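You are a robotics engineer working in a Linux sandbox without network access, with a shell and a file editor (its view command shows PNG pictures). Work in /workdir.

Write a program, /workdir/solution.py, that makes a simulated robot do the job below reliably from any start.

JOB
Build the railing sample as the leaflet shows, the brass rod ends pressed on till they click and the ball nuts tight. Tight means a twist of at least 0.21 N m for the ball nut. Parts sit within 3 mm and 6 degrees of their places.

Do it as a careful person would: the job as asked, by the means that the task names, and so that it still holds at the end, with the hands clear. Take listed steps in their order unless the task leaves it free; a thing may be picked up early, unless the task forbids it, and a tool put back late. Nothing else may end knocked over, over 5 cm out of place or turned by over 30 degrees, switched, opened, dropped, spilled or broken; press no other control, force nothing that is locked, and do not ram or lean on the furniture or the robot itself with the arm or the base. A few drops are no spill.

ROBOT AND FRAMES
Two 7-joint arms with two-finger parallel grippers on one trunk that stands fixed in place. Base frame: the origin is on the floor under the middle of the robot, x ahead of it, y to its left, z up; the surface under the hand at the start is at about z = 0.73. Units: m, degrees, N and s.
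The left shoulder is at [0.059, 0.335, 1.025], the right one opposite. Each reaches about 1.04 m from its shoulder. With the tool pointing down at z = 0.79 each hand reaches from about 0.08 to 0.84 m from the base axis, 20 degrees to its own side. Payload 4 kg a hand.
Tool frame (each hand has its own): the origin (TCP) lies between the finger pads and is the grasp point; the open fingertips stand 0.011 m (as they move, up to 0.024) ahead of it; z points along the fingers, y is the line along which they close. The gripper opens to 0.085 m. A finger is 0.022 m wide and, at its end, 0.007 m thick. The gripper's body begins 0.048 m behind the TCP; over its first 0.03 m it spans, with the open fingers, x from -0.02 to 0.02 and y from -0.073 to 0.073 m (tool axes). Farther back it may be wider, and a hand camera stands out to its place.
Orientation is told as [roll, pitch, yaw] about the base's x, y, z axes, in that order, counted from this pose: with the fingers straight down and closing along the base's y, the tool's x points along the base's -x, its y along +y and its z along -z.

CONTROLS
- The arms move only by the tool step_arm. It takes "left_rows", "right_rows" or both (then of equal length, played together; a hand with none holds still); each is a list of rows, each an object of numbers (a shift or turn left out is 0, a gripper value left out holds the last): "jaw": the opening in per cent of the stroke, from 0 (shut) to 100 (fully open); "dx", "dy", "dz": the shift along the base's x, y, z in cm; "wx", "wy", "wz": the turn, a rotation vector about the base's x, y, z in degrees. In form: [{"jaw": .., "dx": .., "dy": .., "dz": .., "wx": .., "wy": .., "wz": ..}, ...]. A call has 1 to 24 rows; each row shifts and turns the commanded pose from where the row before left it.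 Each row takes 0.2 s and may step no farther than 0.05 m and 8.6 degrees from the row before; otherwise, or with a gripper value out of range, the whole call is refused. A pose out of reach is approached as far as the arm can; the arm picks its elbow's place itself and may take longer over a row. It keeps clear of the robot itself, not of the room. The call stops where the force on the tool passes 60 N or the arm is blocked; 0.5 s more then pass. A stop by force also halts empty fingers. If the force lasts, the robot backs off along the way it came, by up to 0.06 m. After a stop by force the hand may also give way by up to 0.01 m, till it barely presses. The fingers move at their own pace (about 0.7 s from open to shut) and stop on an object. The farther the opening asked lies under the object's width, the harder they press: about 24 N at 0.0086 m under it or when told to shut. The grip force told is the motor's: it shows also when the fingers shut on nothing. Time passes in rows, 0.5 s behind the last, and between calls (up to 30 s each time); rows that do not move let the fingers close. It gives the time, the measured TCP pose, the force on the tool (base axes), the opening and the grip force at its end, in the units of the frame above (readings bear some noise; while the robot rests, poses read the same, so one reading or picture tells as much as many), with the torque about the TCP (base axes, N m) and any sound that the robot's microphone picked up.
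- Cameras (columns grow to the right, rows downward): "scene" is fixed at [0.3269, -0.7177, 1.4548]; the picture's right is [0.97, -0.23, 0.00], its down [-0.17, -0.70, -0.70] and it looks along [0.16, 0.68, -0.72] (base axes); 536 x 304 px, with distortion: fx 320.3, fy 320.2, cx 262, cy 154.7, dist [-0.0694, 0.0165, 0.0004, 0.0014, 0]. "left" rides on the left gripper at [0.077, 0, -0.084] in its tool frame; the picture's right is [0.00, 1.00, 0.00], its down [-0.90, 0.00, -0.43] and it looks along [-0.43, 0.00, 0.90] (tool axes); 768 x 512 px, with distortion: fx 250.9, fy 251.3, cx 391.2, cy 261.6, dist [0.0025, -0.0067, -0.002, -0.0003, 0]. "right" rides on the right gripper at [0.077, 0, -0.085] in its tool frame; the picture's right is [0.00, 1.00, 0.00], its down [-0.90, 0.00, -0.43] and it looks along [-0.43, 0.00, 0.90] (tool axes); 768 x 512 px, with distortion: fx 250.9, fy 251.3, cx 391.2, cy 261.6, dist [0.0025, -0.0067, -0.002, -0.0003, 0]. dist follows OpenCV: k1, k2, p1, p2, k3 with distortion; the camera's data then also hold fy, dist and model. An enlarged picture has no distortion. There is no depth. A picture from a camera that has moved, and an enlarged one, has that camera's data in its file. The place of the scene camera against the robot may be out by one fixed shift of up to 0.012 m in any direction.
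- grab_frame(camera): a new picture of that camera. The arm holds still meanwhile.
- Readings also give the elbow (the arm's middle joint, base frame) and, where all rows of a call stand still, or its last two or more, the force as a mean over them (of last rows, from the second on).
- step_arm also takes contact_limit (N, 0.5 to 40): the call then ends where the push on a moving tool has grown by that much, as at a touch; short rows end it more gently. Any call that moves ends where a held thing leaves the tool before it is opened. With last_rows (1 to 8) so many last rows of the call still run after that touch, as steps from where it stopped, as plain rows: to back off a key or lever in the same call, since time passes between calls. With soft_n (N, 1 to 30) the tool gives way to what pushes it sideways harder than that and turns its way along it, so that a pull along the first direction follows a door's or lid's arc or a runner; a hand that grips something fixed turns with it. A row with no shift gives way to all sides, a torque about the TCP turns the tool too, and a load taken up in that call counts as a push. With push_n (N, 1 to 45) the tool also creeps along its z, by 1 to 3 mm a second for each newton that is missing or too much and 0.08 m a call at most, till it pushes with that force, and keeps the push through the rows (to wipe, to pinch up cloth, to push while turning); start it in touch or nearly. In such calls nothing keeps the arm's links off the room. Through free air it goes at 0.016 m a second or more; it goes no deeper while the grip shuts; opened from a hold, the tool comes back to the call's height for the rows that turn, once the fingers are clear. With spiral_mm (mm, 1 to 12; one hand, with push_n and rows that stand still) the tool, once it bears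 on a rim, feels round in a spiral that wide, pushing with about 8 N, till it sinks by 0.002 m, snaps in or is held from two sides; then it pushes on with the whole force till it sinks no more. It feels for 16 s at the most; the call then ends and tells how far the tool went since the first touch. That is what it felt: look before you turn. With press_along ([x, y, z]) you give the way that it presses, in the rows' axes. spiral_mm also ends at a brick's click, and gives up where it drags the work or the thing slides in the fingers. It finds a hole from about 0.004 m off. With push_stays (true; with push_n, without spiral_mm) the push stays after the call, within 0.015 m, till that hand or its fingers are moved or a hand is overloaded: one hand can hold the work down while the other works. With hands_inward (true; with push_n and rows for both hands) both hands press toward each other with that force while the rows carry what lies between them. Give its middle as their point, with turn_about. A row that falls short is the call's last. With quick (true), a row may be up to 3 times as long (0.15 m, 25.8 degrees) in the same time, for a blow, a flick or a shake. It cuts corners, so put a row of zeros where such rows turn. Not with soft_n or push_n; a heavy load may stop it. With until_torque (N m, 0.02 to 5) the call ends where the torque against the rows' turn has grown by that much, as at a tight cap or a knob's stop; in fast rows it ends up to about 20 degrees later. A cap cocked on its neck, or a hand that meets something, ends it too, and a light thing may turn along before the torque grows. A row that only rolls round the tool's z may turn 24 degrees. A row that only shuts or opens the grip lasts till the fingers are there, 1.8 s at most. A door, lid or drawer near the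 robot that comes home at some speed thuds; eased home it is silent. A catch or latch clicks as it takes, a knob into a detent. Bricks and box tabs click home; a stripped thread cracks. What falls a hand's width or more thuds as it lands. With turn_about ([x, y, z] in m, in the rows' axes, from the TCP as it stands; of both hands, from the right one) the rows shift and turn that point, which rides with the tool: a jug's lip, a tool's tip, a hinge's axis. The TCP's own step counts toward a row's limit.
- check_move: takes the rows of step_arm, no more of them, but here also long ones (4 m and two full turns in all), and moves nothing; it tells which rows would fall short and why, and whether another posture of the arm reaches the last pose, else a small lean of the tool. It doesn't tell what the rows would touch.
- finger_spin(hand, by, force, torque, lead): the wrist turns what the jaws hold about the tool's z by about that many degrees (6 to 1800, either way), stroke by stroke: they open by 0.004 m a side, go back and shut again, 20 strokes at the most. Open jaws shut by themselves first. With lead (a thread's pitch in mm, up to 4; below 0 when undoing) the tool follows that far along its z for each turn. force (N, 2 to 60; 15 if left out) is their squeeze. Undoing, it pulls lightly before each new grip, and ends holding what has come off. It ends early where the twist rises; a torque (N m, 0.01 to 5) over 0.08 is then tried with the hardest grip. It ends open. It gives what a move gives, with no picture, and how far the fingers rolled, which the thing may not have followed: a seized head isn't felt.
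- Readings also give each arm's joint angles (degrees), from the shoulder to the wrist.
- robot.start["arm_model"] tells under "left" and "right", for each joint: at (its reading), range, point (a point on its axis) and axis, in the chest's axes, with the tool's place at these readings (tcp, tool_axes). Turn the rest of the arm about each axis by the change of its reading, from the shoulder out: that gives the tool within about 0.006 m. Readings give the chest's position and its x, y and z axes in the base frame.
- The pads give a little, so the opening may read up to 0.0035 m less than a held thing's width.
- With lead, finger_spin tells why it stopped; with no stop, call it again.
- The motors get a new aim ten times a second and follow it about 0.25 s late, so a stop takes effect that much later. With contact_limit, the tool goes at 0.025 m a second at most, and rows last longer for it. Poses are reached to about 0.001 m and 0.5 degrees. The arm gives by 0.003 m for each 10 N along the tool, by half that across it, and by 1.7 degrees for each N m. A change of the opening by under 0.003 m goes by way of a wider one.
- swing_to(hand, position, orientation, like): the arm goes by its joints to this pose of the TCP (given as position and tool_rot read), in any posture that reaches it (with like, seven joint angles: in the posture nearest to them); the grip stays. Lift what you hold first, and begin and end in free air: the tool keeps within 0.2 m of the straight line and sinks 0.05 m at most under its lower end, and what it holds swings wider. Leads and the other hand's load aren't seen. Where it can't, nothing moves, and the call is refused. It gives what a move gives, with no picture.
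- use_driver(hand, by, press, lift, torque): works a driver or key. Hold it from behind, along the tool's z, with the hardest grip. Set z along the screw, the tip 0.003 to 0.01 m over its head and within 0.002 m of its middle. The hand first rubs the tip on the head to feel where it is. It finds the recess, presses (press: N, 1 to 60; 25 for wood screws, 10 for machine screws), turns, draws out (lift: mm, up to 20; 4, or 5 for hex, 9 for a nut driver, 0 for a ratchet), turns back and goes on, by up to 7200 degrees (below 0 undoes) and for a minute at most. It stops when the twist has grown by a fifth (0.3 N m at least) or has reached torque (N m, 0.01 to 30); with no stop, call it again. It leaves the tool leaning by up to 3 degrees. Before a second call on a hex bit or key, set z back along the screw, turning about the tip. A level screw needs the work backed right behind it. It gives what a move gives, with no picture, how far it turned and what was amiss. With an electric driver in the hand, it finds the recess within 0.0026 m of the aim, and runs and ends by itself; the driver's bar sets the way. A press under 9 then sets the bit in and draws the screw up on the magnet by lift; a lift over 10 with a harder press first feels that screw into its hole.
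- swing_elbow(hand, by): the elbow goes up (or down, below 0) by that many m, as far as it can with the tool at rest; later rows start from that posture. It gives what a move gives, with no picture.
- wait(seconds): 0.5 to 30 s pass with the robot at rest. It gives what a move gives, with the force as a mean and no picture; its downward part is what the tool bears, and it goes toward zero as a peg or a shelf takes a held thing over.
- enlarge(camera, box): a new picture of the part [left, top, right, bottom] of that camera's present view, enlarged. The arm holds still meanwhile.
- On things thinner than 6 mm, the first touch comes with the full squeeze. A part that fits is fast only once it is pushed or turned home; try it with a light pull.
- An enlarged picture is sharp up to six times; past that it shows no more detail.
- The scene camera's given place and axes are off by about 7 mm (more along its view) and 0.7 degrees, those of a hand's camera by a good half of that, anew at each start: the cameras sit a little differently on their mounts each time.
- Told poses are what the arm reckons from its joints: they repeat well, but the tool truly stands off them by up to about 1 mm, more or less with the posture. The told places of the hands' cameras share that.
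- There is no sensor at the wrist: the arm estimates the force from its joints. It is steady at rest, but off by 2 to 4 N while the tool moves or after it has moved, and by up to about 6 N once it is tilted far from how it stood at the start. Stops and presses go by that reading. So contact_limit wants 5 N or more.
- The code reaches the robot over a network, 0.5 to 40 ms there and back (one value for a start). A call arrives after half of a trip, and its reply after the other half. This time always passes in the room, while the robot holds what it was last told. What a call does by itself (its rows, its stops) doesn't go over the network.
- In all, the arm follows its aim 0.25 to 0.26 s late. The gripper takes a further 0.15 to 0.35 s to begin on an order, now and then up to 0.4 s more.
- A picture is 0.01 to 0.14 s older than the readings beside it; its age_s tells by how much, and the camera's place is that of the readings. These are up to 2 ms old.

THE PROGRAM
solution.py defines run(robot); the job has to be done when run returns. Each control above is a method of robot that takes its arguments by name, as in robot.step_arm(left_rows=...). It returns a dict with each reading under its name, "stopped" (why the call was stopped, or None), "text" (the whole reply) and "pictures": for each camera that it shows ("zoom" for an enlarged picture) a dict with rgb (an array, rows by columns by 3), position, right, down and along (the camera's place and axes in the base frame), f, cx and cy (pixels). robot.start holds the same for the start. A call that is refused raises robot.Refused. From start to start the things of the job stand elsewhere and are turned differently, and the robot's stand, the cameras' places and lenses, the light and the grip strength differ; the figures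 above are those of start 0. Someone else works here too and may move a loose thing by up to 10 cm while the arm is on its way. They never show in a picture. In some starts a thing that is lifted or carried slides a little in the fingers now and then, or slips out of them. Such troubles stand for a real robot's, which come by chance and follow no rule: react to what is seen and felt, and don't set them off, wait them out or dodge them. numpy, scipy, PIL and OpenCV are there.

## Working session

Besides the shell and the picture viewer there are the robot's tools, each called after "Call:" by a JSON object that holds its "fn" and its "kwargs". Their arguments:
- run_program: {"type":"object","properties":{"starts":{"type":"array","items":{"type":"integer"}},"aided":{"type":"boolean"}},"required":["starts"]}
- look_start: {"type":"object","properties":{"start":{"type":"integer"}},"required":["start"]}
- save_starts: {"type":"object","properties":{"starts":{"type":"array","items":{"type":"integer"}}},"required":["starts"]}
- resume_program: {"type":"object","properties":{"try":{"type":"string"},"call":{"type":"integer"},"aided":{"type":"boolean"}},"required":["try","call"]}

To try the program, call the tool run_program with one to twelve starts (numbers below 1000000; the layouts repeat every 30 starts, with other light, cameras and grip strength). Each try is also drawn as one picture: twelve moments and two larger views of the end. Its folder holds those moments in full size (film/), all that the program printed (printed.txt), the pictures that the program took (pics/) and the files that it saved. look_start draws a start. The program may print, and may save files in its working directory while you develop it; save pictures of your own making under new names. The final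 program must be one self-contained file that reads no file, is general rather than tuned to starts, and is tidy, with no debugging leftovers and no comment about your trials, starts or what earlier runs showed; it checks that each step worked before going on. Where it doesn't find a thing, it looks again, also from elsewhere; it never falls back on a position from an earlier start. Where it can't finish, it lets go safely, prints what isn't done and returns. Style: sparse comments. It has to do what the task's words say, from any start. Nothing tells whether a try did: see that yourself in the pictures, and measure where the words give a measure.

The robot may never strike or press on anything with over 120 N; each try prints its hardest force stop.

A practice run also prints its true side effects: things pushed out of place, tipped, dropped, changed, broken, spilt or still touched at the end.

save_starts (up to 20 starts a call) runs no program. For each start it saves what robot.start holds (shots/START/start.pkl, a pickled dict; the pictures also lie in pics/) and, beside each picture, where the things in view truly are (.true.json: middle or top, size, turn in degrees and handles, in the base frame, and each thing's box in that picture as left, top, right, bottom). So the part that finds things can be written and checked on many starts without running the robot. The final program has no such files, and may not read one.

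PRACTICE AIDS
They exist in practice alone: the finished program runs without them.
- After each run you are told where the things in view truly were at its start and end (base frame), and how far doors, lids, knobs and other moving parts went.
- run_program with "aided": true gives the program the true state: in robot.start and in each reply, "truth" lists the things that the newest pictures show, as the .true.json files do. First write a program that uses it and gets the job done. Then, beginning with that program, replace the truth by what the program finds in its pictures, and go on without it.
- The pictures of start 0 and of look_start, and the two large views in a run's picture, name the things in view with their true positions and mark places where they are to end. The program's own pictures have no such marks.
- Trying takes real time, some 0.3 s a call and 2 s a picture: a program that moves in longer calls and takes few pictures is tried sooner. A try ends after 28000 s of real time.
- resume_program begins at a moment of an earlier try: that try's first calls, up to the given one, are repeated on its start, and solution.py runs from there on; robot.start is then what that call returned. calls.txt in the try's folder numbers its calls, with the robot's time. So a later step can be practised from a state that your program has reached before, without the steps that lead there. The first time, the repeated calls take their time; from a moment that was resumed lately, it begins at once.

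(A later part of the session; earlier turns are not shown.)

Call:
{"fn": "run_program", "kwargs": {"starts": [0,1,2,3,4,5,6,7,8,9], "aided": true}}

```text
start 0: the program ran to its end; ended at 56 s after 40 calls; force stops 0; side effects: none; picture: runs/022_start0/film.png
truly, at the start (base frame, m): square post middle [0.348, -0.026, 0.843], turned 15.0 degrees; square cover middle [0.532, 0.13, 0.749], turned -117.0 degrees; brass neck middle [0.284, -0.382, 0.749], turned -96.0 degrees; stepped washer middle [0.383, -0.19, 0.754], turned -90.0 degrees; square post middle [0.533, 0.025, 0.843], turned 174.0 degrees; square cover middle [0.553, 0.383, 0.749], turned 132.0 degrees; brass neck middle [0.225, -0.073, 0.749], turned -98.0 degrees; stepped washer middle [0.383, -0.26, 0.754], turned -90.0 degrees; handrail middle [0.288, 0.01, 0.752], turned -90.0 degrees; cross rod middle [0.307, 0.298, 0.759], turned 0.0 degrees; cross rod middle [0.367, 0.298, 0.759], turned 0.0 degrees; cross rod middle [0.427, 0.298, 0.759], turned 0.0 degrees; ball nut middle [0.585, -0.138, 0.763], turned 171.0 degrees; ball nut middle [0.462, -0.31, 0.763], turned -136.0 degrees; brass rod end middle [0.288, -0.224, 0.752], turned 14.0 degrees; brass rod end middle [0.608, -0.3, 0.752], turned -60.0 degrees
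truly, at the end (base frame, m): square post middle [0.348, -0.026, 0.843], turned 15.0 degrees; square cover middle [0.532, 0.13, 0.749], turned -117.0 degrees; brass neck middle [0.284, -0.382, 0.749], turned -96.0 degrees; stepped washer middle [0.383, -0.19, 0.754], turned -90.0 degrees; square post middle [0.533, 0.025, 0.843], turned 174.0 degrees; square cover middle [0.553, 0.383, 0.749], turned 132.0 degrees; brass neck middle [0.225, -0.073, 0.749], turned -98.0 degrees; stepped washer middle [0.383, -0.26, 0.754], turned -90.0 degrees; handrail middle [0.288, 0.01, 0.752], turned -90.0 degrees; cross rod middle [0.307, 0.298, 0.759], turned 0.0 degrees; cross rod middle [0.367, 0.298, 0.759], turned 0.0 degrees; cross rod middle [0.427, 0.298, 0.759], turned 0.0 degrees; ball nut middle [0.585, -0.138, 0.763], turned 171.0 degrees; ball nut middle [0.462, -0.31, 0.763], turned -136.0 degrees; brass rod end middle [0.288, -0.224, 0.752], turned 14.0 degrees; brass rod end middle [0.608, -0.3, 0.752], turned -60.0 degrees
cpu 2 MB 173

start 1: the program ran to its end; ended at 58 s after 40 calls; force stops 0; side effects: none; picture: runs/022_start1/film.png
truly, at the start (base frame, m): square post middle [0.539, -0.325, 0.843], turned 37.0 degrees; square cover middle [0.614, 0.278, 0.749], turned -64.0 degrees; brass neck middle [0.608, -0.025, 0.749], turned -26.0 degrees; stepped washer middle [0.483, -0.14, 0.754], turned -90.0 degrees; square post middle [0.395, -0.261, 0.843], turned -6.0 degrees; square cover middle [0.638, 0.397, 0.749], turned 100.0 degrees; brass neck middle [0.664, 0.098, 0.749], turned 0.0 degrees; stepped washer middle [0.483, -0.21, 0.754], turned -90.0 degrees; handrail middle [0.357, 0.047, 0.752], turned 99.0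 degrees; cross rod middle [0.407, 0.348, 0.759], turned 0.0 degrees; cross rod middle [0.467, 0.348, 0.759], turned 0.0 degrees; cross rod middle [0.527, 0.348, 0.759], turned 0.0 degrees; ball nut middle [0.695, 0.027, 0.763], turned -59.0 degrees; ball nut middle [0.663, -0.056, 0.763], turned -116.0 degrees; brass rod end middle [0.365, -0.311, 0.752], turned -109.0 degrees; brass rod end middle [0.69, -0.17, 0.752], turned -77.0 degrees
truly, at the end (base frame, m): square post middle [0.539, -0.325, 0.843], turned 37.0 degrees; square cover middle [0.614, 0.278, 0.749], turned -64.0 degrees; brass neck middle [0.608, -0.025, 0.749], turned -26.0 degrees; stepped washer middle [0.483, -0.14, 0.754], turned -90.0 degrees; square post middle [0.395, -0.261, 0.843], turned -6.0 degrees; square cover middle [0.638, 0.397, 0.749], turned 100.0 degrees; brass neck middle [0.664, 0.098, 0.749], turned 0.0 degrees; stepped washer middle [0.483, -0.21, 0.754], turned -90.0 degrees; handrail middle [0.357, 0.047, 0.752], turned 99.0 degrees; cross rod middle [0.407, 0.348, 0.759], turned 0.0 degrees; cross rod middle [0.467, 0.348, 0.759], turned 0.0 degrees; cross rod middle [0.527, 0.348, 0.759], turned 0.0 degrees; ball nut middle [0.695, 0.027, 0.763], turned -59.0 degrees; ball nut middle [0.663, -0.056, 0.763], turned -116.0 degrees; brass rod end middle [0.365, -0.311, 0.752], turned -109.0 degrees; brass rod end middle [0.69, -0.17, 0.752], turned -77.0 degrees
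cpu 2 MB 173

start 2: the program ran to its end; ended at 61 s after 41 calls; force stops 0; side effects: none; picture: runs/022_start2/film.png
truly, at the start (base frame, m): square post middle [0.732, -0.093, 0.843], turned 46.0 degrees; square cover middle [0.711, 0.401, 0.749], turned -139.0 degrees; brass neck middle [0.693, 0.043, 0.749], turned 100.0 degrees; stepped washer middle [0.533, -0.19, 0.754], turned -90.0 degrees; square post middle [0.66, -0.257, 0.843], turned -117.0 degrees; square cover middle [0.698, 0.178, 0.749], turned -102.0 degrees; brass neck middle [0.392, -0.383, 0.749], turned 126.0 degrees; stepped washer middle [0.533, -0.26, 0.754], turned -90.0 degrees; handrail middle [0.438, 0.01, 0.752], turned -90.0 degrees; cross rod middle [0.457, 0.298, 0.759], turned 0.0 degrees; cross rod middle [0.517, 0.298, 0.759], turned 0.0 degrees; cross rod middle [0.577, 0.298, 0.759], turned 0.0 degrees; ball nut middle [0.722, -0.378, 0.763], turned -103.0 degrees; ball nut middle [0.524, -0.369, 0.763], turned -158.0 degrees; brass rod end middle [0.699, -0.042, 0.752], turned 50.0 degrees; brass rod end middle [0.59, -0.291, 0.752], turned -164.0 degrees
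truly, at the end (base frame, m): square post middle [0.732, -0.093, 0.843], turned 46.0 degrees; square cover middle [0.711, 0.401, 0.749], turned -139.0 degrees; brass neck middle [0.693, 0.043, 0.749], turned 100.0 degrees; stepped washer middle [0.533, -0.19, 0.754], turned -90.0 degrees; square post middle [0.66, -0.257, 0.843], turned -117.0 degrees; square cover middle [0.698, 0.178, 0.749], turned -102.0 degrees; brass neck middle [0.392, -0.383, 0.749], turned 126.0 degrees; stepped washer middle [0.533, -0.26, 0.754], turned -90.0 degrees; handrail middle [0.438, 0.01, 0.752], turned -90.0 degrees; cross rod middle [0.457, 0.298, 0.759], turned 0.0 degrees; cross rod middle [0.517, 0.298, 0.759], turned 0.0 degrees; cross rod middle [0.577, 0.298, 0.759], turned 0.0 degrees; ball nut middle [0.722, -0.378, 0.763], turned -103.0 degrees; ball nut middle [0.524, -0.369, 0.763], turned -158.0 degrees; brass rod end middle [0.699, -0.042, 0.752], turned 50.0 degrees; brass rod end middle [0.59, -0.291, 0.752], turned -164.0 degrees
cpu 2 MB 173

start 3: the program ran to its end; ended at 60 s after 41 calls; force stops 0; side effects: none; picture: runs/022_start3/film.png
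truly, at the start (base frame, m): square post middle [0.501, -0.524, 0.747], turned 180.0 degrees; square cover middle [0.573, 0.174, 0.749], turned -38.0 degrees; brass neck middle [0.624, -0.181, 0.749], turned -106.0 degrees; stepped washer middle [0.433, -0.14, 0.754], turned -90.0 degrees; square post middle [0.343, -0.239, 0.843], turned -150.0 degrees; square cover middle [0.617, 0.328, 0.749], turned 178.0 degrees; brass neck middle [0.581, -0.284, 0.749], turned 87.0 degrees; stepped washer middle [0.433, -0.21, 0.754], turned -90.0 degrees; handrail middle [0.295, 0.245, 0.752], turned 93.0 degrees; cross rod middle [0.357, 0.348, 0.759], turned 0.0 degrees; cross rod middle [0.417, 0.348, 0.759], turned 0.0 degrees; cross rod middle [0.477, 0.348, 0.759], turned 0.0 degrees; ball nut middle [0.573, -0.066, 0.763], turned 102.0 degrees; ball nut middle [0.352, -0.36, 0.763], turned 12.0 degrees; brass rod end middle [0.545, -0.22, 0.752], turned -173.0 degrees; brass rod end middle [0.431, -0.356, 0.752], turned -174.0 degrees
truly, at the end (base frame, m): square post middle [0.501, -0.524, 0.747], turned 180.0 degrees; square cover middle [0.573, 0.174, 0.749], turned -38.0 degrees; brass neck middle [0.624, -0.181, 0.749], turned -106.0 degrees; stepped washer middle [0.433, -0.14, 0.754], turned -90.0 degrees; square post middle [0.343, -0.239, 0.843], turned -150.0 degrees; square cover middle [0.617, 0.328, 0.749], turned 178.0 degrees; brass neck middle [0.581, -0.284, 0.749], turned 87.0 degrees; stepped washer middle [0.433, -0.21, 0.754], turned -90.0 degrees; handrail middle [0.295, 0.245, 0.752], turned 93.0 degrees; cross rod middle [0.357, 0.348, 0.759], turned 0.0 degrees; cross rod middle [0.417, 0.348, 0.759], turned 0.0 degrees; cross rod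 middle [0.477, 0.348, 0.759], turned 0.0 degrees; ball nut middle [0.573, -0.066, 0.763], turned 102.0 degrees; ball nut middle [0.352, -0.36, 0.763], turned 12.0 degrees; brass rod end middle [0.545, -0.22, 0.752], turned -173.0 degrees; brass rod end middle [0.431, -0.356, 0.752], turned -174.0 degrees
cpu 2 MB 173

start 4: the program ran to its end; ended at 60 s after 41 calls; force stops 0; side effects: none; picture: runs/022_start4/film.png
truly, at the start (base frame, m): square post middle [0.379, -0.397, 0.843], turned 114.0 degrees; square cover middle [0.537, 0.038, 0.749], turned -147.0 degrees; brass neck middle [0.226, -0.196, 0.749], turned -77.0 degrees; stepped washer middle [0.383, -0.19, 0.754], turned -90.0 degrees; square post middle [0.435, -0.325, 0.843], turned -3.0 degrees; square cover middle [0.527, 0.126, 0.749], turned 64.0 degrees; brass neck middle [0.504, -0.067, 0.749], turned -95.0 degrees; stepped washer middle [0.383, -0.26, 0.754], turned -90.0 degrees; handrail middle [0.301, 0.043, 0.752], turned 111.0 degrees; cross rod middle [0.307, 0.297, 0.759], turned 0.0 degrees; cross rod middle [0.367, 0.297, 0.759], turned 0.0 degrees; cross rod middle [0.427, 0.297, 0.759], turned 0.0 degrees; ball nut middle [0.236, -0.246, 0.763], turned 149.0 degrees; ball nut middle [0.712, -0.307, 0.745], turned 79.0 degrees; brass rod end middle [0.441, -0.419, 0.752], turned 122.0 degrees; brass rod end middle [0.47, -0.232, 0.752], turned -109.0 degrees
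truly, at the end (base frame, m): square post middle [0.379, -0.397, 0.843], turned 114.0 degrees; square cover middle [0.537, 0.038, 0.749], turned -147.0 degrees; brass neck middle [0.226, -0.196, 0.749], turned -77.0 degrees; stepped washer middle [0.383, -0.19, 0.754], turned -90.0 degrees; square post middle [0.435, -0.325, 0.843], turned -3.0 degrees; square cover middle [0.527, 0.126, 0.749], turned 64.0 degrees; brass neck middle [0.504, -0.067, 0.749], turned -95.0 degrees; stepped washer middle [0.383, -0.26, 0.754], turned -90.0 degrees; handrail middle [0.301, 0.043, 0.752], turned 111.0 degrees; cross rod middle [0.307, 0.297, 0.759], turned 0.0 degrees; cross rod middle [0.367, 0.297, 0.759], turned 0.0 degrees; cross rod middle [0.427, 0.297, 0.759], turned 0.0 degrees; ball nut middle [0.236, -0.246, 0.763], turned 149.0 degrees; ball nut middle [0.712, -0.307, 0.745], turned 79.0 degrees; brass rod end middle [0.441, -0.419, 0.752], turned 122.0 degrees; brass rod end middle [0.47, -0.232, 0.752], turned -109.0 degrees
cpu 2 MB 173

start 5: the program ran to its end; ended at 57 s after 40 calls; force stops 0; side effects: none; picture: runs/022_start5/film.png
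truly, at the start (base frame, m): square post middle [0.741, -0.166, 0.831], turned -16.0 degrees; square cover middle [0.707, 0.446, 0.749], turned -112.0 degrees; brass neck middle [0.619, -0.221, 0.749], turned -87.0 degrees; stepped washer middle [0.483, -0.09, 0.754], turned -90.0 degrees; square post middle [0.705, -0.252, 0.843], turned -47.0 degrees; square cover middle [0.669, 0.328, 0.749], turned -60.0 degrees; brass neck middle [0.683, 0.074, 0.749], turned 172.0 degrees; stepped washer middle [0.483, -0.16, 0.754], turned -90.0 degrees; handrail middle [0.409, 0.149, 0.752], turned -101.0 degrees; cross rod middle [0.407, 0.398, 0.759], turned 0.0 degrees; cross rod middle [0.467, 0.398, 0.759], turned 0.0 degrees; cross rod middle [0.527, 0.398, 0.759], turned 0.0 degrees; ball nut middle [0.478, -0.287, 0.763], turned -127.0 degrees; ball nut middle [0.363, -0.263, 0.763], turned 84.0 degrees; brass rod end middle [0.543, -0.306, 0.752], turned -180.0 degrees; brass rod end middle [0.439, -0.188, 0.752], turned 100.0 degrees
truly, at the end (base frame, m): square post middle [0.741, -0.166, 0.831], turned -16.0 degrees; square cover middle [0.707, 0.446, 0.749], turned -112.0 degrees; brass neck middle [0.619, -0.221, 0.749], turned -87.0 degrees; stepped washer middle [0.483, -0.09, 0.754], turned -90.0 degrees; square post middle [0.705, -0.252, 0.843], turned -47.0 degrees; square cover middle [0.669, 0.328, 0.749], turned -60.0 degrees; brass neck middle [0.683, 0.074, 0.749], turned 172.0 degrees; stepped washer middle [0.483, -0.16, 0.754], turned -90.0 degrees; handrail middle [0.409, 0.149, 0.752], turned -101.0 degrees; cross rod middle [0.407, 0.398, 0.759], turned 0.0 degrees; cross rod middle [0.467, 0.398, 0.759], turned 0.0 degrees; cross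 rod middle [0.527, 0.398, 0.759], turned 0.0 degrees; ball nut middle [0.478, -0.287, 0.763], turned -127.0 degrees; ball nut middle [0.363, -0.263, 0.763], turned 84.0 degrees; brass rod end middle [0.543, -0.306, 0.752], turned -180.0 degrees; brass rod end middle [0.439, -0.188, 0.752], turned 100.0 degrees
cpu 2 MB 173

start 6: the program ran to its end; ended at 58 s after 40 calls; force stops 0; side effects: none; picture: runs/022_start6/film.png
truly, at the start (base frame, m): square post middle [0.47, -0.229, 0.843], turned -54.0 degrees; square cover middle [0.698, 0.166, 0.749], turned 177.0 degrees; brass neck middle [0.656, -0.216, 0.749], turned 164.0 degrees; stepped washer middle [0.533, -0.14, 0.754], turned -90.0 degrees; square post middle [0.698, -0.076, 0.843], turned 164.0 degrees; square cover middle [0.669, 0.318, 0.749], turned -42.0 degrees; brass neck middle [0.701, -0.33, 0.749], turned 11.0 degrees; stepped washer middle [0.533, -0.21, 0.754], turned -90.0 degrees; handrail middle [0.468, 0.004, 0.752], turned 90.0 degrees; cross rod middle [0.457, 0.347, 0.759], turned 0.0 degrees; cross rod middle [0.517, 0.347, 0.759], turned 0.0 degrees; cross rod middle [0.577, 0.347, 0.759], turned 0.0 degrees; ball nut middle [0.66, 0.026, 0.763], turned -5.0 degrees; ball nut middle [0.752, -0.266, 0.763], turned 22.0 degrees; brass rod end middle [0.376, -0.308, 0.752], turned 91.0 degrees; brass rod end middle [0.37, -0.108, 0.752], turned -161.0 degrees
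truly, at the end (base frame, m): square post middle [0.47, -0.229, 0.843], turned -54.0 degrees; square cover middle [0.698, 0.166, 0.749], turned 177.0 degrees; brass neck middle [0.656, -0.216, 0.749], turned 164.0 degrees; stepped washer middle [0.533, -0.14, 0.754], turned -90.0 degrees; square post middle [0.698, -0.076, 0.843], turned 164.0 degrees; square cover middle [0.669, 0.318, 0.749], turned -42.0 degrees; brass neck middle [0.701, -0.33, 0.749], turned 11.0 degrees; stepped washer middle [0.533, -0.21, 0.754], turned -90.0 degrees; handrail middle [0.468, 0.004, 0.752], turned 90.0 degrees; cross rod middle [0.457, 0.347, 0.759], turned 0.0 degrees; cross rod middle [0.517, 0.347, 0.759], turned 0.0 degrees; cross rod middle [0.577, 0.347, 0.759], turned 0.0 degrees; ball nut middle [0.66, 0.026, 0.763], turned -5.0 degrees; ball nut middle [0.752, -0.266, 0.763], turned 22.0 degrees; brass rod end middle [0.376, -0.308, 0.752], turned 91.0 degrees; brass rod end middle [0.37, -0.108, 0.752], turned -161.0 degrees
cpu 3 MB 172

start 7: the program ran to its end; ended at 58 s after 40 calls; force stops 0; side effects: none; picture: runs/022_start7/film.png
truly, at the start (base frame, m): square post middle [0.418, -0.155, 0.843], turned 170.0 degrees; square cover middle [0.37, 0.174, 0.749], turned -105.0 degrees; brass neck middle [0.353, -0.132, 0.749], turned -173.0 degrees; stepped washer middle [0.483, -0.14, 0.754], turned -90.0 degrees; square post middle [0.643, -0.335, 0.843], turned -114.0 degrees; square cover middle [0.678, 0.421, 0.749], turned -37.0 degrees; brass neck middle [0.536, -0.257, 0.749], turned 90.0 degrees; stepped washer middle [0.483, -0.21, 0.754], turned -90.0 degrees; handrail middle [0.629, 0.063, 0.752], turned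 77.0 degrees; cross rod middle [0.407, 0.348, 0.759], turned 0.0 degrees; cross rod middle [0.467, 0.348, 0.759], turned 0.0 degrees; cross rod middle [0.527, 0.348, 0.759], turned 0.0 degrees; ball nut middle [0.725, -0.232, 0.751], turned 12.0 degrees; ball nut middle [0.334, -0.255, 0.763], turned -61.0 degrees; brass rod end middle [0.458, -0.004, 0.752], turned -116.0 degrees; brass rod end middle [0.7, -0.127, 0.752], turned -125.0 degrees
truly, at the end (base frame, m): square post middle [0.418, -0.155, 0.843], turned 170.0 degrees; square cover middle [0.37, 0.174, 0.749], turned -105.0 degrees; brass neck middle [0.353, -0.132, 0.749], turned -173.0 degrees; stepped washer middle [0.483, -0.14, 0.754], turned -90.0 degrees; square post middle [0.643, -0.335, 0.843], turned -114.0 degrees; square cover middle [0.678, 0.421, 0.749], turned -37.0 degrees; brass neck middle [0.536, -0.257, 0.749], turned 90.0 degrees; stepped washer middle [0.483, -0.21, 0.754], turned -90.0 degrees; handrail middle [0.629, 0.063, 0.752], turned 77.0 degrees; cross rod middle [0.407, 0.348, 0.759], turned 0.0 degrees; cross rod middle [0.467, 0.348, 0.759], turned 0.0 degrees; cross rod middle [0.527, 0.348, 0.759], turned 0.0 degrees; ball nut middle [0.725, -0.232, 0.751], turned 12.0 degrees; ball nut middle [0.334, -0.255, 0.763], turned -61.0 degrees; brass rod end middle [0.458, -0.004, 0.752], turned -116.0 degrees; brass rod end middle [0.7, -0.127, 0.752], turned -125.0 degrees
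cpu 3 MB 173

start 8: the program ran to its end; ended at 61 s after 41 calls; force stops 0; side effects: none; picture: runs/022_start8/film.png
truly, at the start (base frame, m): square post middle [0.231, -0.201, 0.843], turned 60.0 degrees; square cover middle [0.525, 0.376, 0.749], turned -149.0 degrees; brass neck middle [0.537, 0.118, 0.749], turned 28.0 degrees; stepped washer middle [0.383, -0.14, 0.754], turned -90.0 degrees; square post middle [0.552, -0.055, 0.843], turned -137.0 degrees; square cover middle [0.515, 0.46, 0.749], turned 68.0 degrees; brass neck middle [0.279, -0.123, 0.749], turned 175.0 degrees; stepped washer middle [0.383, -0.21, 0.754], turned -90.0 degrees; handrail middle [0.288, 0.06, 0.752], turned -90.0 degrees; cross rod middle [0.307, 0.347, 0.759], turned 0.0 degrees; cross rod middle [0.367, 0.347, 0.759], turned 0.0 degrees; cross rod middle [0.427, 0.347, 0.759], turned 0.0 degrees; ball nut middle [0.515, -0.317, 0.763], turned -16.0 degrees; ball nut middle [0.225, -0.279, 0.763], turned 75.0 degrees; brass rod end middle [0.355, 0.118, 0.752], turned 79.0 degrees; brass rod end middle [0.238, -0.138, 0.752], turned 68.0 degrees
truly, at the end (base frame, m): square post middle [0.231, -0.201, 0.843], turned 60.0 degrees; square cover middle [0.525, 0.376, 0.749], turned -149.0 degrees; brass neck middle [0.537, 0.118, 0.749], turned 28.0 degrees; stepped washer middle [0.383, -0.14, 0.754], turned -90.0 degrees; square post middle [0.552, -0.055, 0.843], turned -137.0 degrees; square cover middle [0.515, 0.46, 0.749], turned 68.0 degrees; brass neck middle [0.279, -0.123, 0.749], turned 175.0 degrees; stepped washer middle [0.383, -0.21, 0.754], turned -90.0 degrees; handrail middle [0.288, 0.06, 0.752], turned -90.0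 degrees; cross rod middle [0.307, 0.347, 0.759], turned 0.0 degrees; cross rod middle [0.367, 0.347, 0.759], turned 0.0 degrees; cross rod middle [0.427, 0.347, 0.759], turned 0.0 degrees; ball nut middle [0.515, -0.317, 0.763], turned -16.0 degrees; ball nut middle [0.225, -0.279, 0.763], turned 75.0 degrees; brass rod end middle [0.355, 0.118, 0.752], turned 79.0 degrees; brass rod end middle [0.238, -0.138, 0.752], turned 68.0 degrees
cpu 2 MB 179

start 9: the program ran to its end; ended at 61 s after 41 calls; force stops 0; side effects: none; picture: runs/022_start9/film.png
truly, at the start (base frame, m): square post middle [0.432, -0.47, 0.843], turned 179.0 degrees; square cover middle [0.725, 0.224, 0.746], turned -68.0 degrees; brass neck middle [0.683, -0.409, 0.749], turned -52.0 degrees; stepped washer middle [0.483, -0.29, 0.754], turned -90.0 degrees; square post middle [0.642, -0.205, 0.843], turned -69.0 degrees; square cover middle [0.661, -0.083, 0.749], turned 82.0 degrees; brass neck middle [0.454, -0.236, 0.749], turned 35.0 degrees; stepped washer middle [0.483, -0.36, 0.754], turned -90.0 degrees; handrail middle [0.388, -0.09, 0.752], turned -90.0 degrees; cross rod middle [0.407, 0.197, 0.759], turned 0.0 degrees; cross rod middle [0.467, 0.197, 0.759], turned 0.0 degrees; cross rod middle [0.527, 0.197, 0.759], turned 0.0 degrees; ball nut middle [0.375, -0.452, 0.763], turned -94.0 degrees; ball nut middle [0.555, -0.395, 0.763], turned 13.0 degrees; brass rod end middle [0.439, -0.079, 0.752], turned 74.0 degrees; brass rod end middle [0.334, -0.395, 0.752], turned 58.0 degrees
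truly, at the end (base frame, m): square post middle [0.432, -0.47, 0.843], turned 179.0 degrees; square cover middle [0.725, 0.224, 0.746], turned -68.0 degrees; brass neck middle [0.683, -0.409, 0.749], turned -52.0 degrees; stepped washer middle [0.483, -0.29, 0.754], turned -90.0 degrees; square post middle [0.642, -0.205, 0.843], turned -69.0 degrees; square cover middle [0.661, -0.083, 0.749], turned 82.0 degrees; brass neck middle [0.454, -0.236, 0.749], turned 35.0 degrees; stepped washer middle [0.483, -0.36, 0.754], turned -90.0 degrees; handrail middle [0.388, -0.09, 0.752], turned -90.0 degrees; cross rod middle [0.407, 0.197, 0.759], turned 0.0 degrees; cross rod middle [0.467, 0.197, 0.759], turned 0.0 degrees; cross rod middle [0.527, 0.197, 0.759], turned 0.0 degrees; ball nut middle [0.375, -0.452, 0.763], turned -94.0 degrees; ball nut middle [0.555, -0.395, 0.763], turned 13.0 degrees; brass rod end middle [0.439, -0.079, 0.752], turned 74.0 degrees; brass rod end middle [0.334, -0.395, 0.752], turned 58.0 degrees
cpu 2 MB 173
```

```bash
cat /tmp/ps.log
```

```text
1
Mem:            3984         218        3855          13          70        3766
1
Mem:            3984         218        3856          13          65        3765
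13
Mem:            3984         545        3379          13         279        3439
13
Mem:            3984         723        3199          13         281        3261
13
Mem:            3984         724        3195          13         283        3260
13
Mem:            3984         727        3191          13         284        3257
```

```bash
cd /workdir; ls -la . dev; cat dev/k_kin.py
```

```text
.:
total 60
drwxr-xr-x  7 agent agent  4096 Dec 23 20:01 .
drwxr-xr-x 22 root  root   4096 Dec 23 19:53 ..
drwxr-xr-x  2 agent agent  4096 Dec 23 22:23 dev
drwxr-xr-x  2 agent agent  4096 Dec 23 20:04 pics
drwxr-xr-x 35 agent agent  4096 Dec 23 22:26 runs
drwxr-xr-x 12 agent agent  4096 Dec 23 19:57 shots
-rw-r--r--  1 agent agent 31230 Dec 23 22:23 solution.py
drwxr-xr-x  3 agent agent  4096 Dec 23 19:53 start0

dev:
total 152
drwxr-xr-x 2 agent agent  4096 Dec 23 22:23 .
drwxr-xr-x 7 agent agent  4096 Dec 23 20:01 ..
-rw-r--r-- 1 agent agent  3284 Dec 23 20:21 dv.py
-rw-r--r-- 1 agent agent 10340 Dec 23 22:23 k_arm.py
-rw-r--r-- 1 agent agent  5074 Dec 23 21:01 k_kin.py
-rw-r--r-- 1 agent agent  2385 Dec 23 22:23 k_parts.py
-rw-r--r-- 1 agent agent 10981 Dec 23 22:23 k_vis.py
-rw-r--r-- 1 agent agent   808 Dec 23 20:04 mont.py
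-rw-r--r-- 1 agent agent  1251 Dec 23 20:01 p1.py
-rw-r--r-- 1 agent agent  1379 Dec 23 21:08 p10.py
-rw-r--r-- 1 agent agent  2289 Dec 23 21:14 p11.py
-rw-r--r-- 1 agent agent  3264 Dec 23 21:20 p12.py
-rw-r--r-- 1 agent agent  1346 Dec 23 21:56 p13.py
-rw-r--r-- 1 agent agent  2450 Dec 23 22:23 p14.py
-rw-r--r-- 1 agent agent  1565 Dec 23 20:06 p2.py
-rw-r--r-- 1 agent agent  1030 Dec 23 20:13 p3.py
-rw-r--r-- 1 agent agent  1524 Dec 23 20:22 p4.py
-rw-r--r-- 1 agent agent  1437 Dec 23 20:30 p5.py
-rw-r--r-- 1 agent agent  1449 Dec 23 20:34 p6.py
-rw-r--r-- 1 agent agent  2341 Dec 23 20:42 p7.py
-rw-r--r-- 1 agent agent  2054 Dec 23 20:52 p8.py
-rw-r--r-- 1 agent agent   524 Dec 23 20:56 p9.py
-rw-r--r-- 1 agent agent  4326 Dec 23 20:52 probe2.py
-rw-r--r-- 1 agent agent  1785 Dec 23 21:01 probe3.py
-rw-r--r-- 1 agent agent  3299 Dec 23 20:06 probe_lib.py
-rw-r--r-- 1 agent agent  2127 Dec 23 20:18 t_ba.py
-rw-r--r-- 1 agent agent  1266 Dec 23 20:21 t_cal.py
-rw-r--r-- 1 agent agent  3017 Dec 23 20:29 t_dims.py
-rw-r--r-- 1 agent agent  1934 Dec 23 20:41 t_pinv.py
-rw-r--r-- 1 agent agent   989 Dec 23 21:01 t_route.py
-rw-r--r-- 1 agent agent  1237 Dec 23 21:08 t_x.py
from functools import cached_property, lru_cache

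import numpy as np
import cv2
from scipy import ndimage
from scipy.spatial import ConvexHull
from scipy.spatial.transform import Rotation

MM = 0.001
X, Y, Z = np.eye(3)
DOWN = np.diag([-1.0, 1.0, -1.0])


def turn(axis, degrees):
    return Rotation.from_rotvec(np.asarray(axis, float) * degrees, degrees=True).as_matrix()


def rotvec(R):
    return Rotation.from_matrix(R).as_rotvec()


def unit(v):
    return v / np.maximum(np.linalg.norm(v, axis=-1, keepdims=True), 1e-12)


def aim(yaw, lean=0.0):
    """Tool pointing down; a positive lean lowers the camera and swings the fingers away from it."""
    return turn(Z, yaw) @ turn(Y, -lean) @ DOWN


def pose(p=(0, 0, 0), R=np.eye(3)):
    T = np.eye(4)
    T[:3, :3], T[:3, 3] = R, p
    return T


def shifted(T, d):
    return pose(T[:3, 3] + d, T[:3, :3])


def apply(T, points):
    return np.asarray(points) @ T[:3, :3].T + T[:3, 3]


inv = np.linalg.inv


class Chain:
    """Kinematics of one arm, for batches of postures (radians)."""

    def __init__(self, start, side):
        model = start['arm_model'][side]
        chest = pose(start['chest position'], np.array(start['chest axes']).T)
        self.at = np.radians(model['at'])
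        self.low, self.high = np.radians(model['range']).T
        self.points = apply(chest, model['point'])
        self.axes = unit(np.array(model['axis']) @ chest[:3, :3].T)
        self.tool = chest @ pose(model['tcp'], Rotation.from_matrix(np.array(model['tool_axes']).T).as_matrix())
        self.cross = np.array([np.cross(np.eye(3), a) for a in self.axes])
        T, points, axes = self.forward(np.zeros((1, 7)))
        self.sense = np.sign(axes[0].sum(axis=1))
        self.upright = T[0, :3, :3]
        self.shoulder = points[0, 1]
        self.upper, self.fore, self.hand = np.diff(np.r_[points[0, 1::2, 2], T[0, 2, 3]])
        self.outward = np.sign(self.shoulder[1])

    def forward(self, q):
        """Tool poses, joint points and joint axes."""
        n = len(q)
        R, t = np.tile(np.eye(3), (n, 1, 1)), np.zeros((n, 3))
        points, axes = np.empty((n, 7, 3)), np.empty((n, 7, 3))
        sin, cos = np.sin(q - self.at), np.cos(q - self.at)
        for j, K in enumerate(self.cross):
            points[:, j], axes[:, j] = R @ self.points[j] + t, R @ self.axes[j]
            R = R @ (np.eye(3) + sin[:, j, None, None] * K + (1 - cos[:, j, None, None]) * (K @ K))
            t = points[:, j] - R @ self.points[j]
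        T = np.tile(np.eye(4), (n, 1, 1))
        T[:, :3, :3], T[:, :3, 3] = R @ self.tool[:3, :3], R @ self.tool[:3, 3] + t
        return T, points, axes

    def follow(self, q, paths):
        """Postures [path, step, joint] along tool paths, moving the joints as little as can be."""
        postures = []
        for goal in paths.swapaxes(0, 1):
            for _ in range(2):
                T, points, axes = self.forward(q)
                J = np.concatenate([np.cross(axes, T[:, None, :3, 3] - points), axes], axis=2)
                error = np.c_[goal[:, :3, 3] - T[:, :3, 3], np.cross(T[:, :3, :3], goal[:, :3, :3], axis=1).sum(axis=2) / 2]
                q = q + (J @ np.linalg.solve(J.swapaxes(1, 2) @ J + 1e-5 * np.eye(6), error[..., None]))[..., 0]
            postures.append(q)
        return np.stack(postures, axis=1)

    def room(self, q):
        """Degrees left to the nearest joint stop, straight elbow or straight wrist."""
        stops = np.minimum(q - self.low, self.high - q).min(axis=-1)
        bends = np.minimum(q[..., 3] - np.radians(12), np.abs(q[..., 5]) - np.radians(10))
        return np.nan_to_num(np.degrees(np.minimum(stops, bends)), nan=-90)

    def inverse(self, T, swivel, flip):
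        """Postures [pose, option, joint] for elbow swivels and wrist flips; NaN where out of reach."""
        line = T[:, :3, 3] - self.hand * T[:, :3, 2] - self.shoulder
        far = np.linalg.norm(line, axis=1, keepdims=True)
        n = line / far
        out = unit(np.cross(Z, n))
        up = np.cross(n, out)
        along = (self.upper ** 2 - self.fore ** 2 + far ** 2) / (2 * far)
        across = np.sqrt(np.where(along < self.upper, self.upper ** 2 - along ** 2, np.nan))
        swivel = swivel[:, None] * self.outward
        elbow = (along * n)[:, None] + across[:, None] * (np.cos(swivel) * up[:, None] + np.sin(swivel) * out[:, None])
        angles, R = [], np.eye(3)
        for link, sign in ((elbow, 1), (line[:, None] - elbow, 1), (T[:, None, :3, 2], flip)):
            v = np.einsum('...ji,...j->...i', R, unit(link))
            a, b = np.arctan2(sign * v[..., 1], sign * v[..., 0]), sign * np.arccos(np.clip(v[..., 2], -1, 1))
            ca, sa, cb, sb = np.cos(a), np.sin(a), np.cos(b), np.sin(b)
            R = R @ np.stack([ca * cb, -sa, ca * sb, sa * cb, ca, sa * sb, -sb, 0 * a, cb], -1).reshape(a.shape + (3, 3))
            angles += [a, b]
        rest = R.swapaxes(-1, -2) @ T[:, None, :3, :3] @ self.upright.T
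        return np.stack(angles + [np.arctan2(rest[..., 1, 0], rest[..., 0, 0])], -1) * self.sense
```

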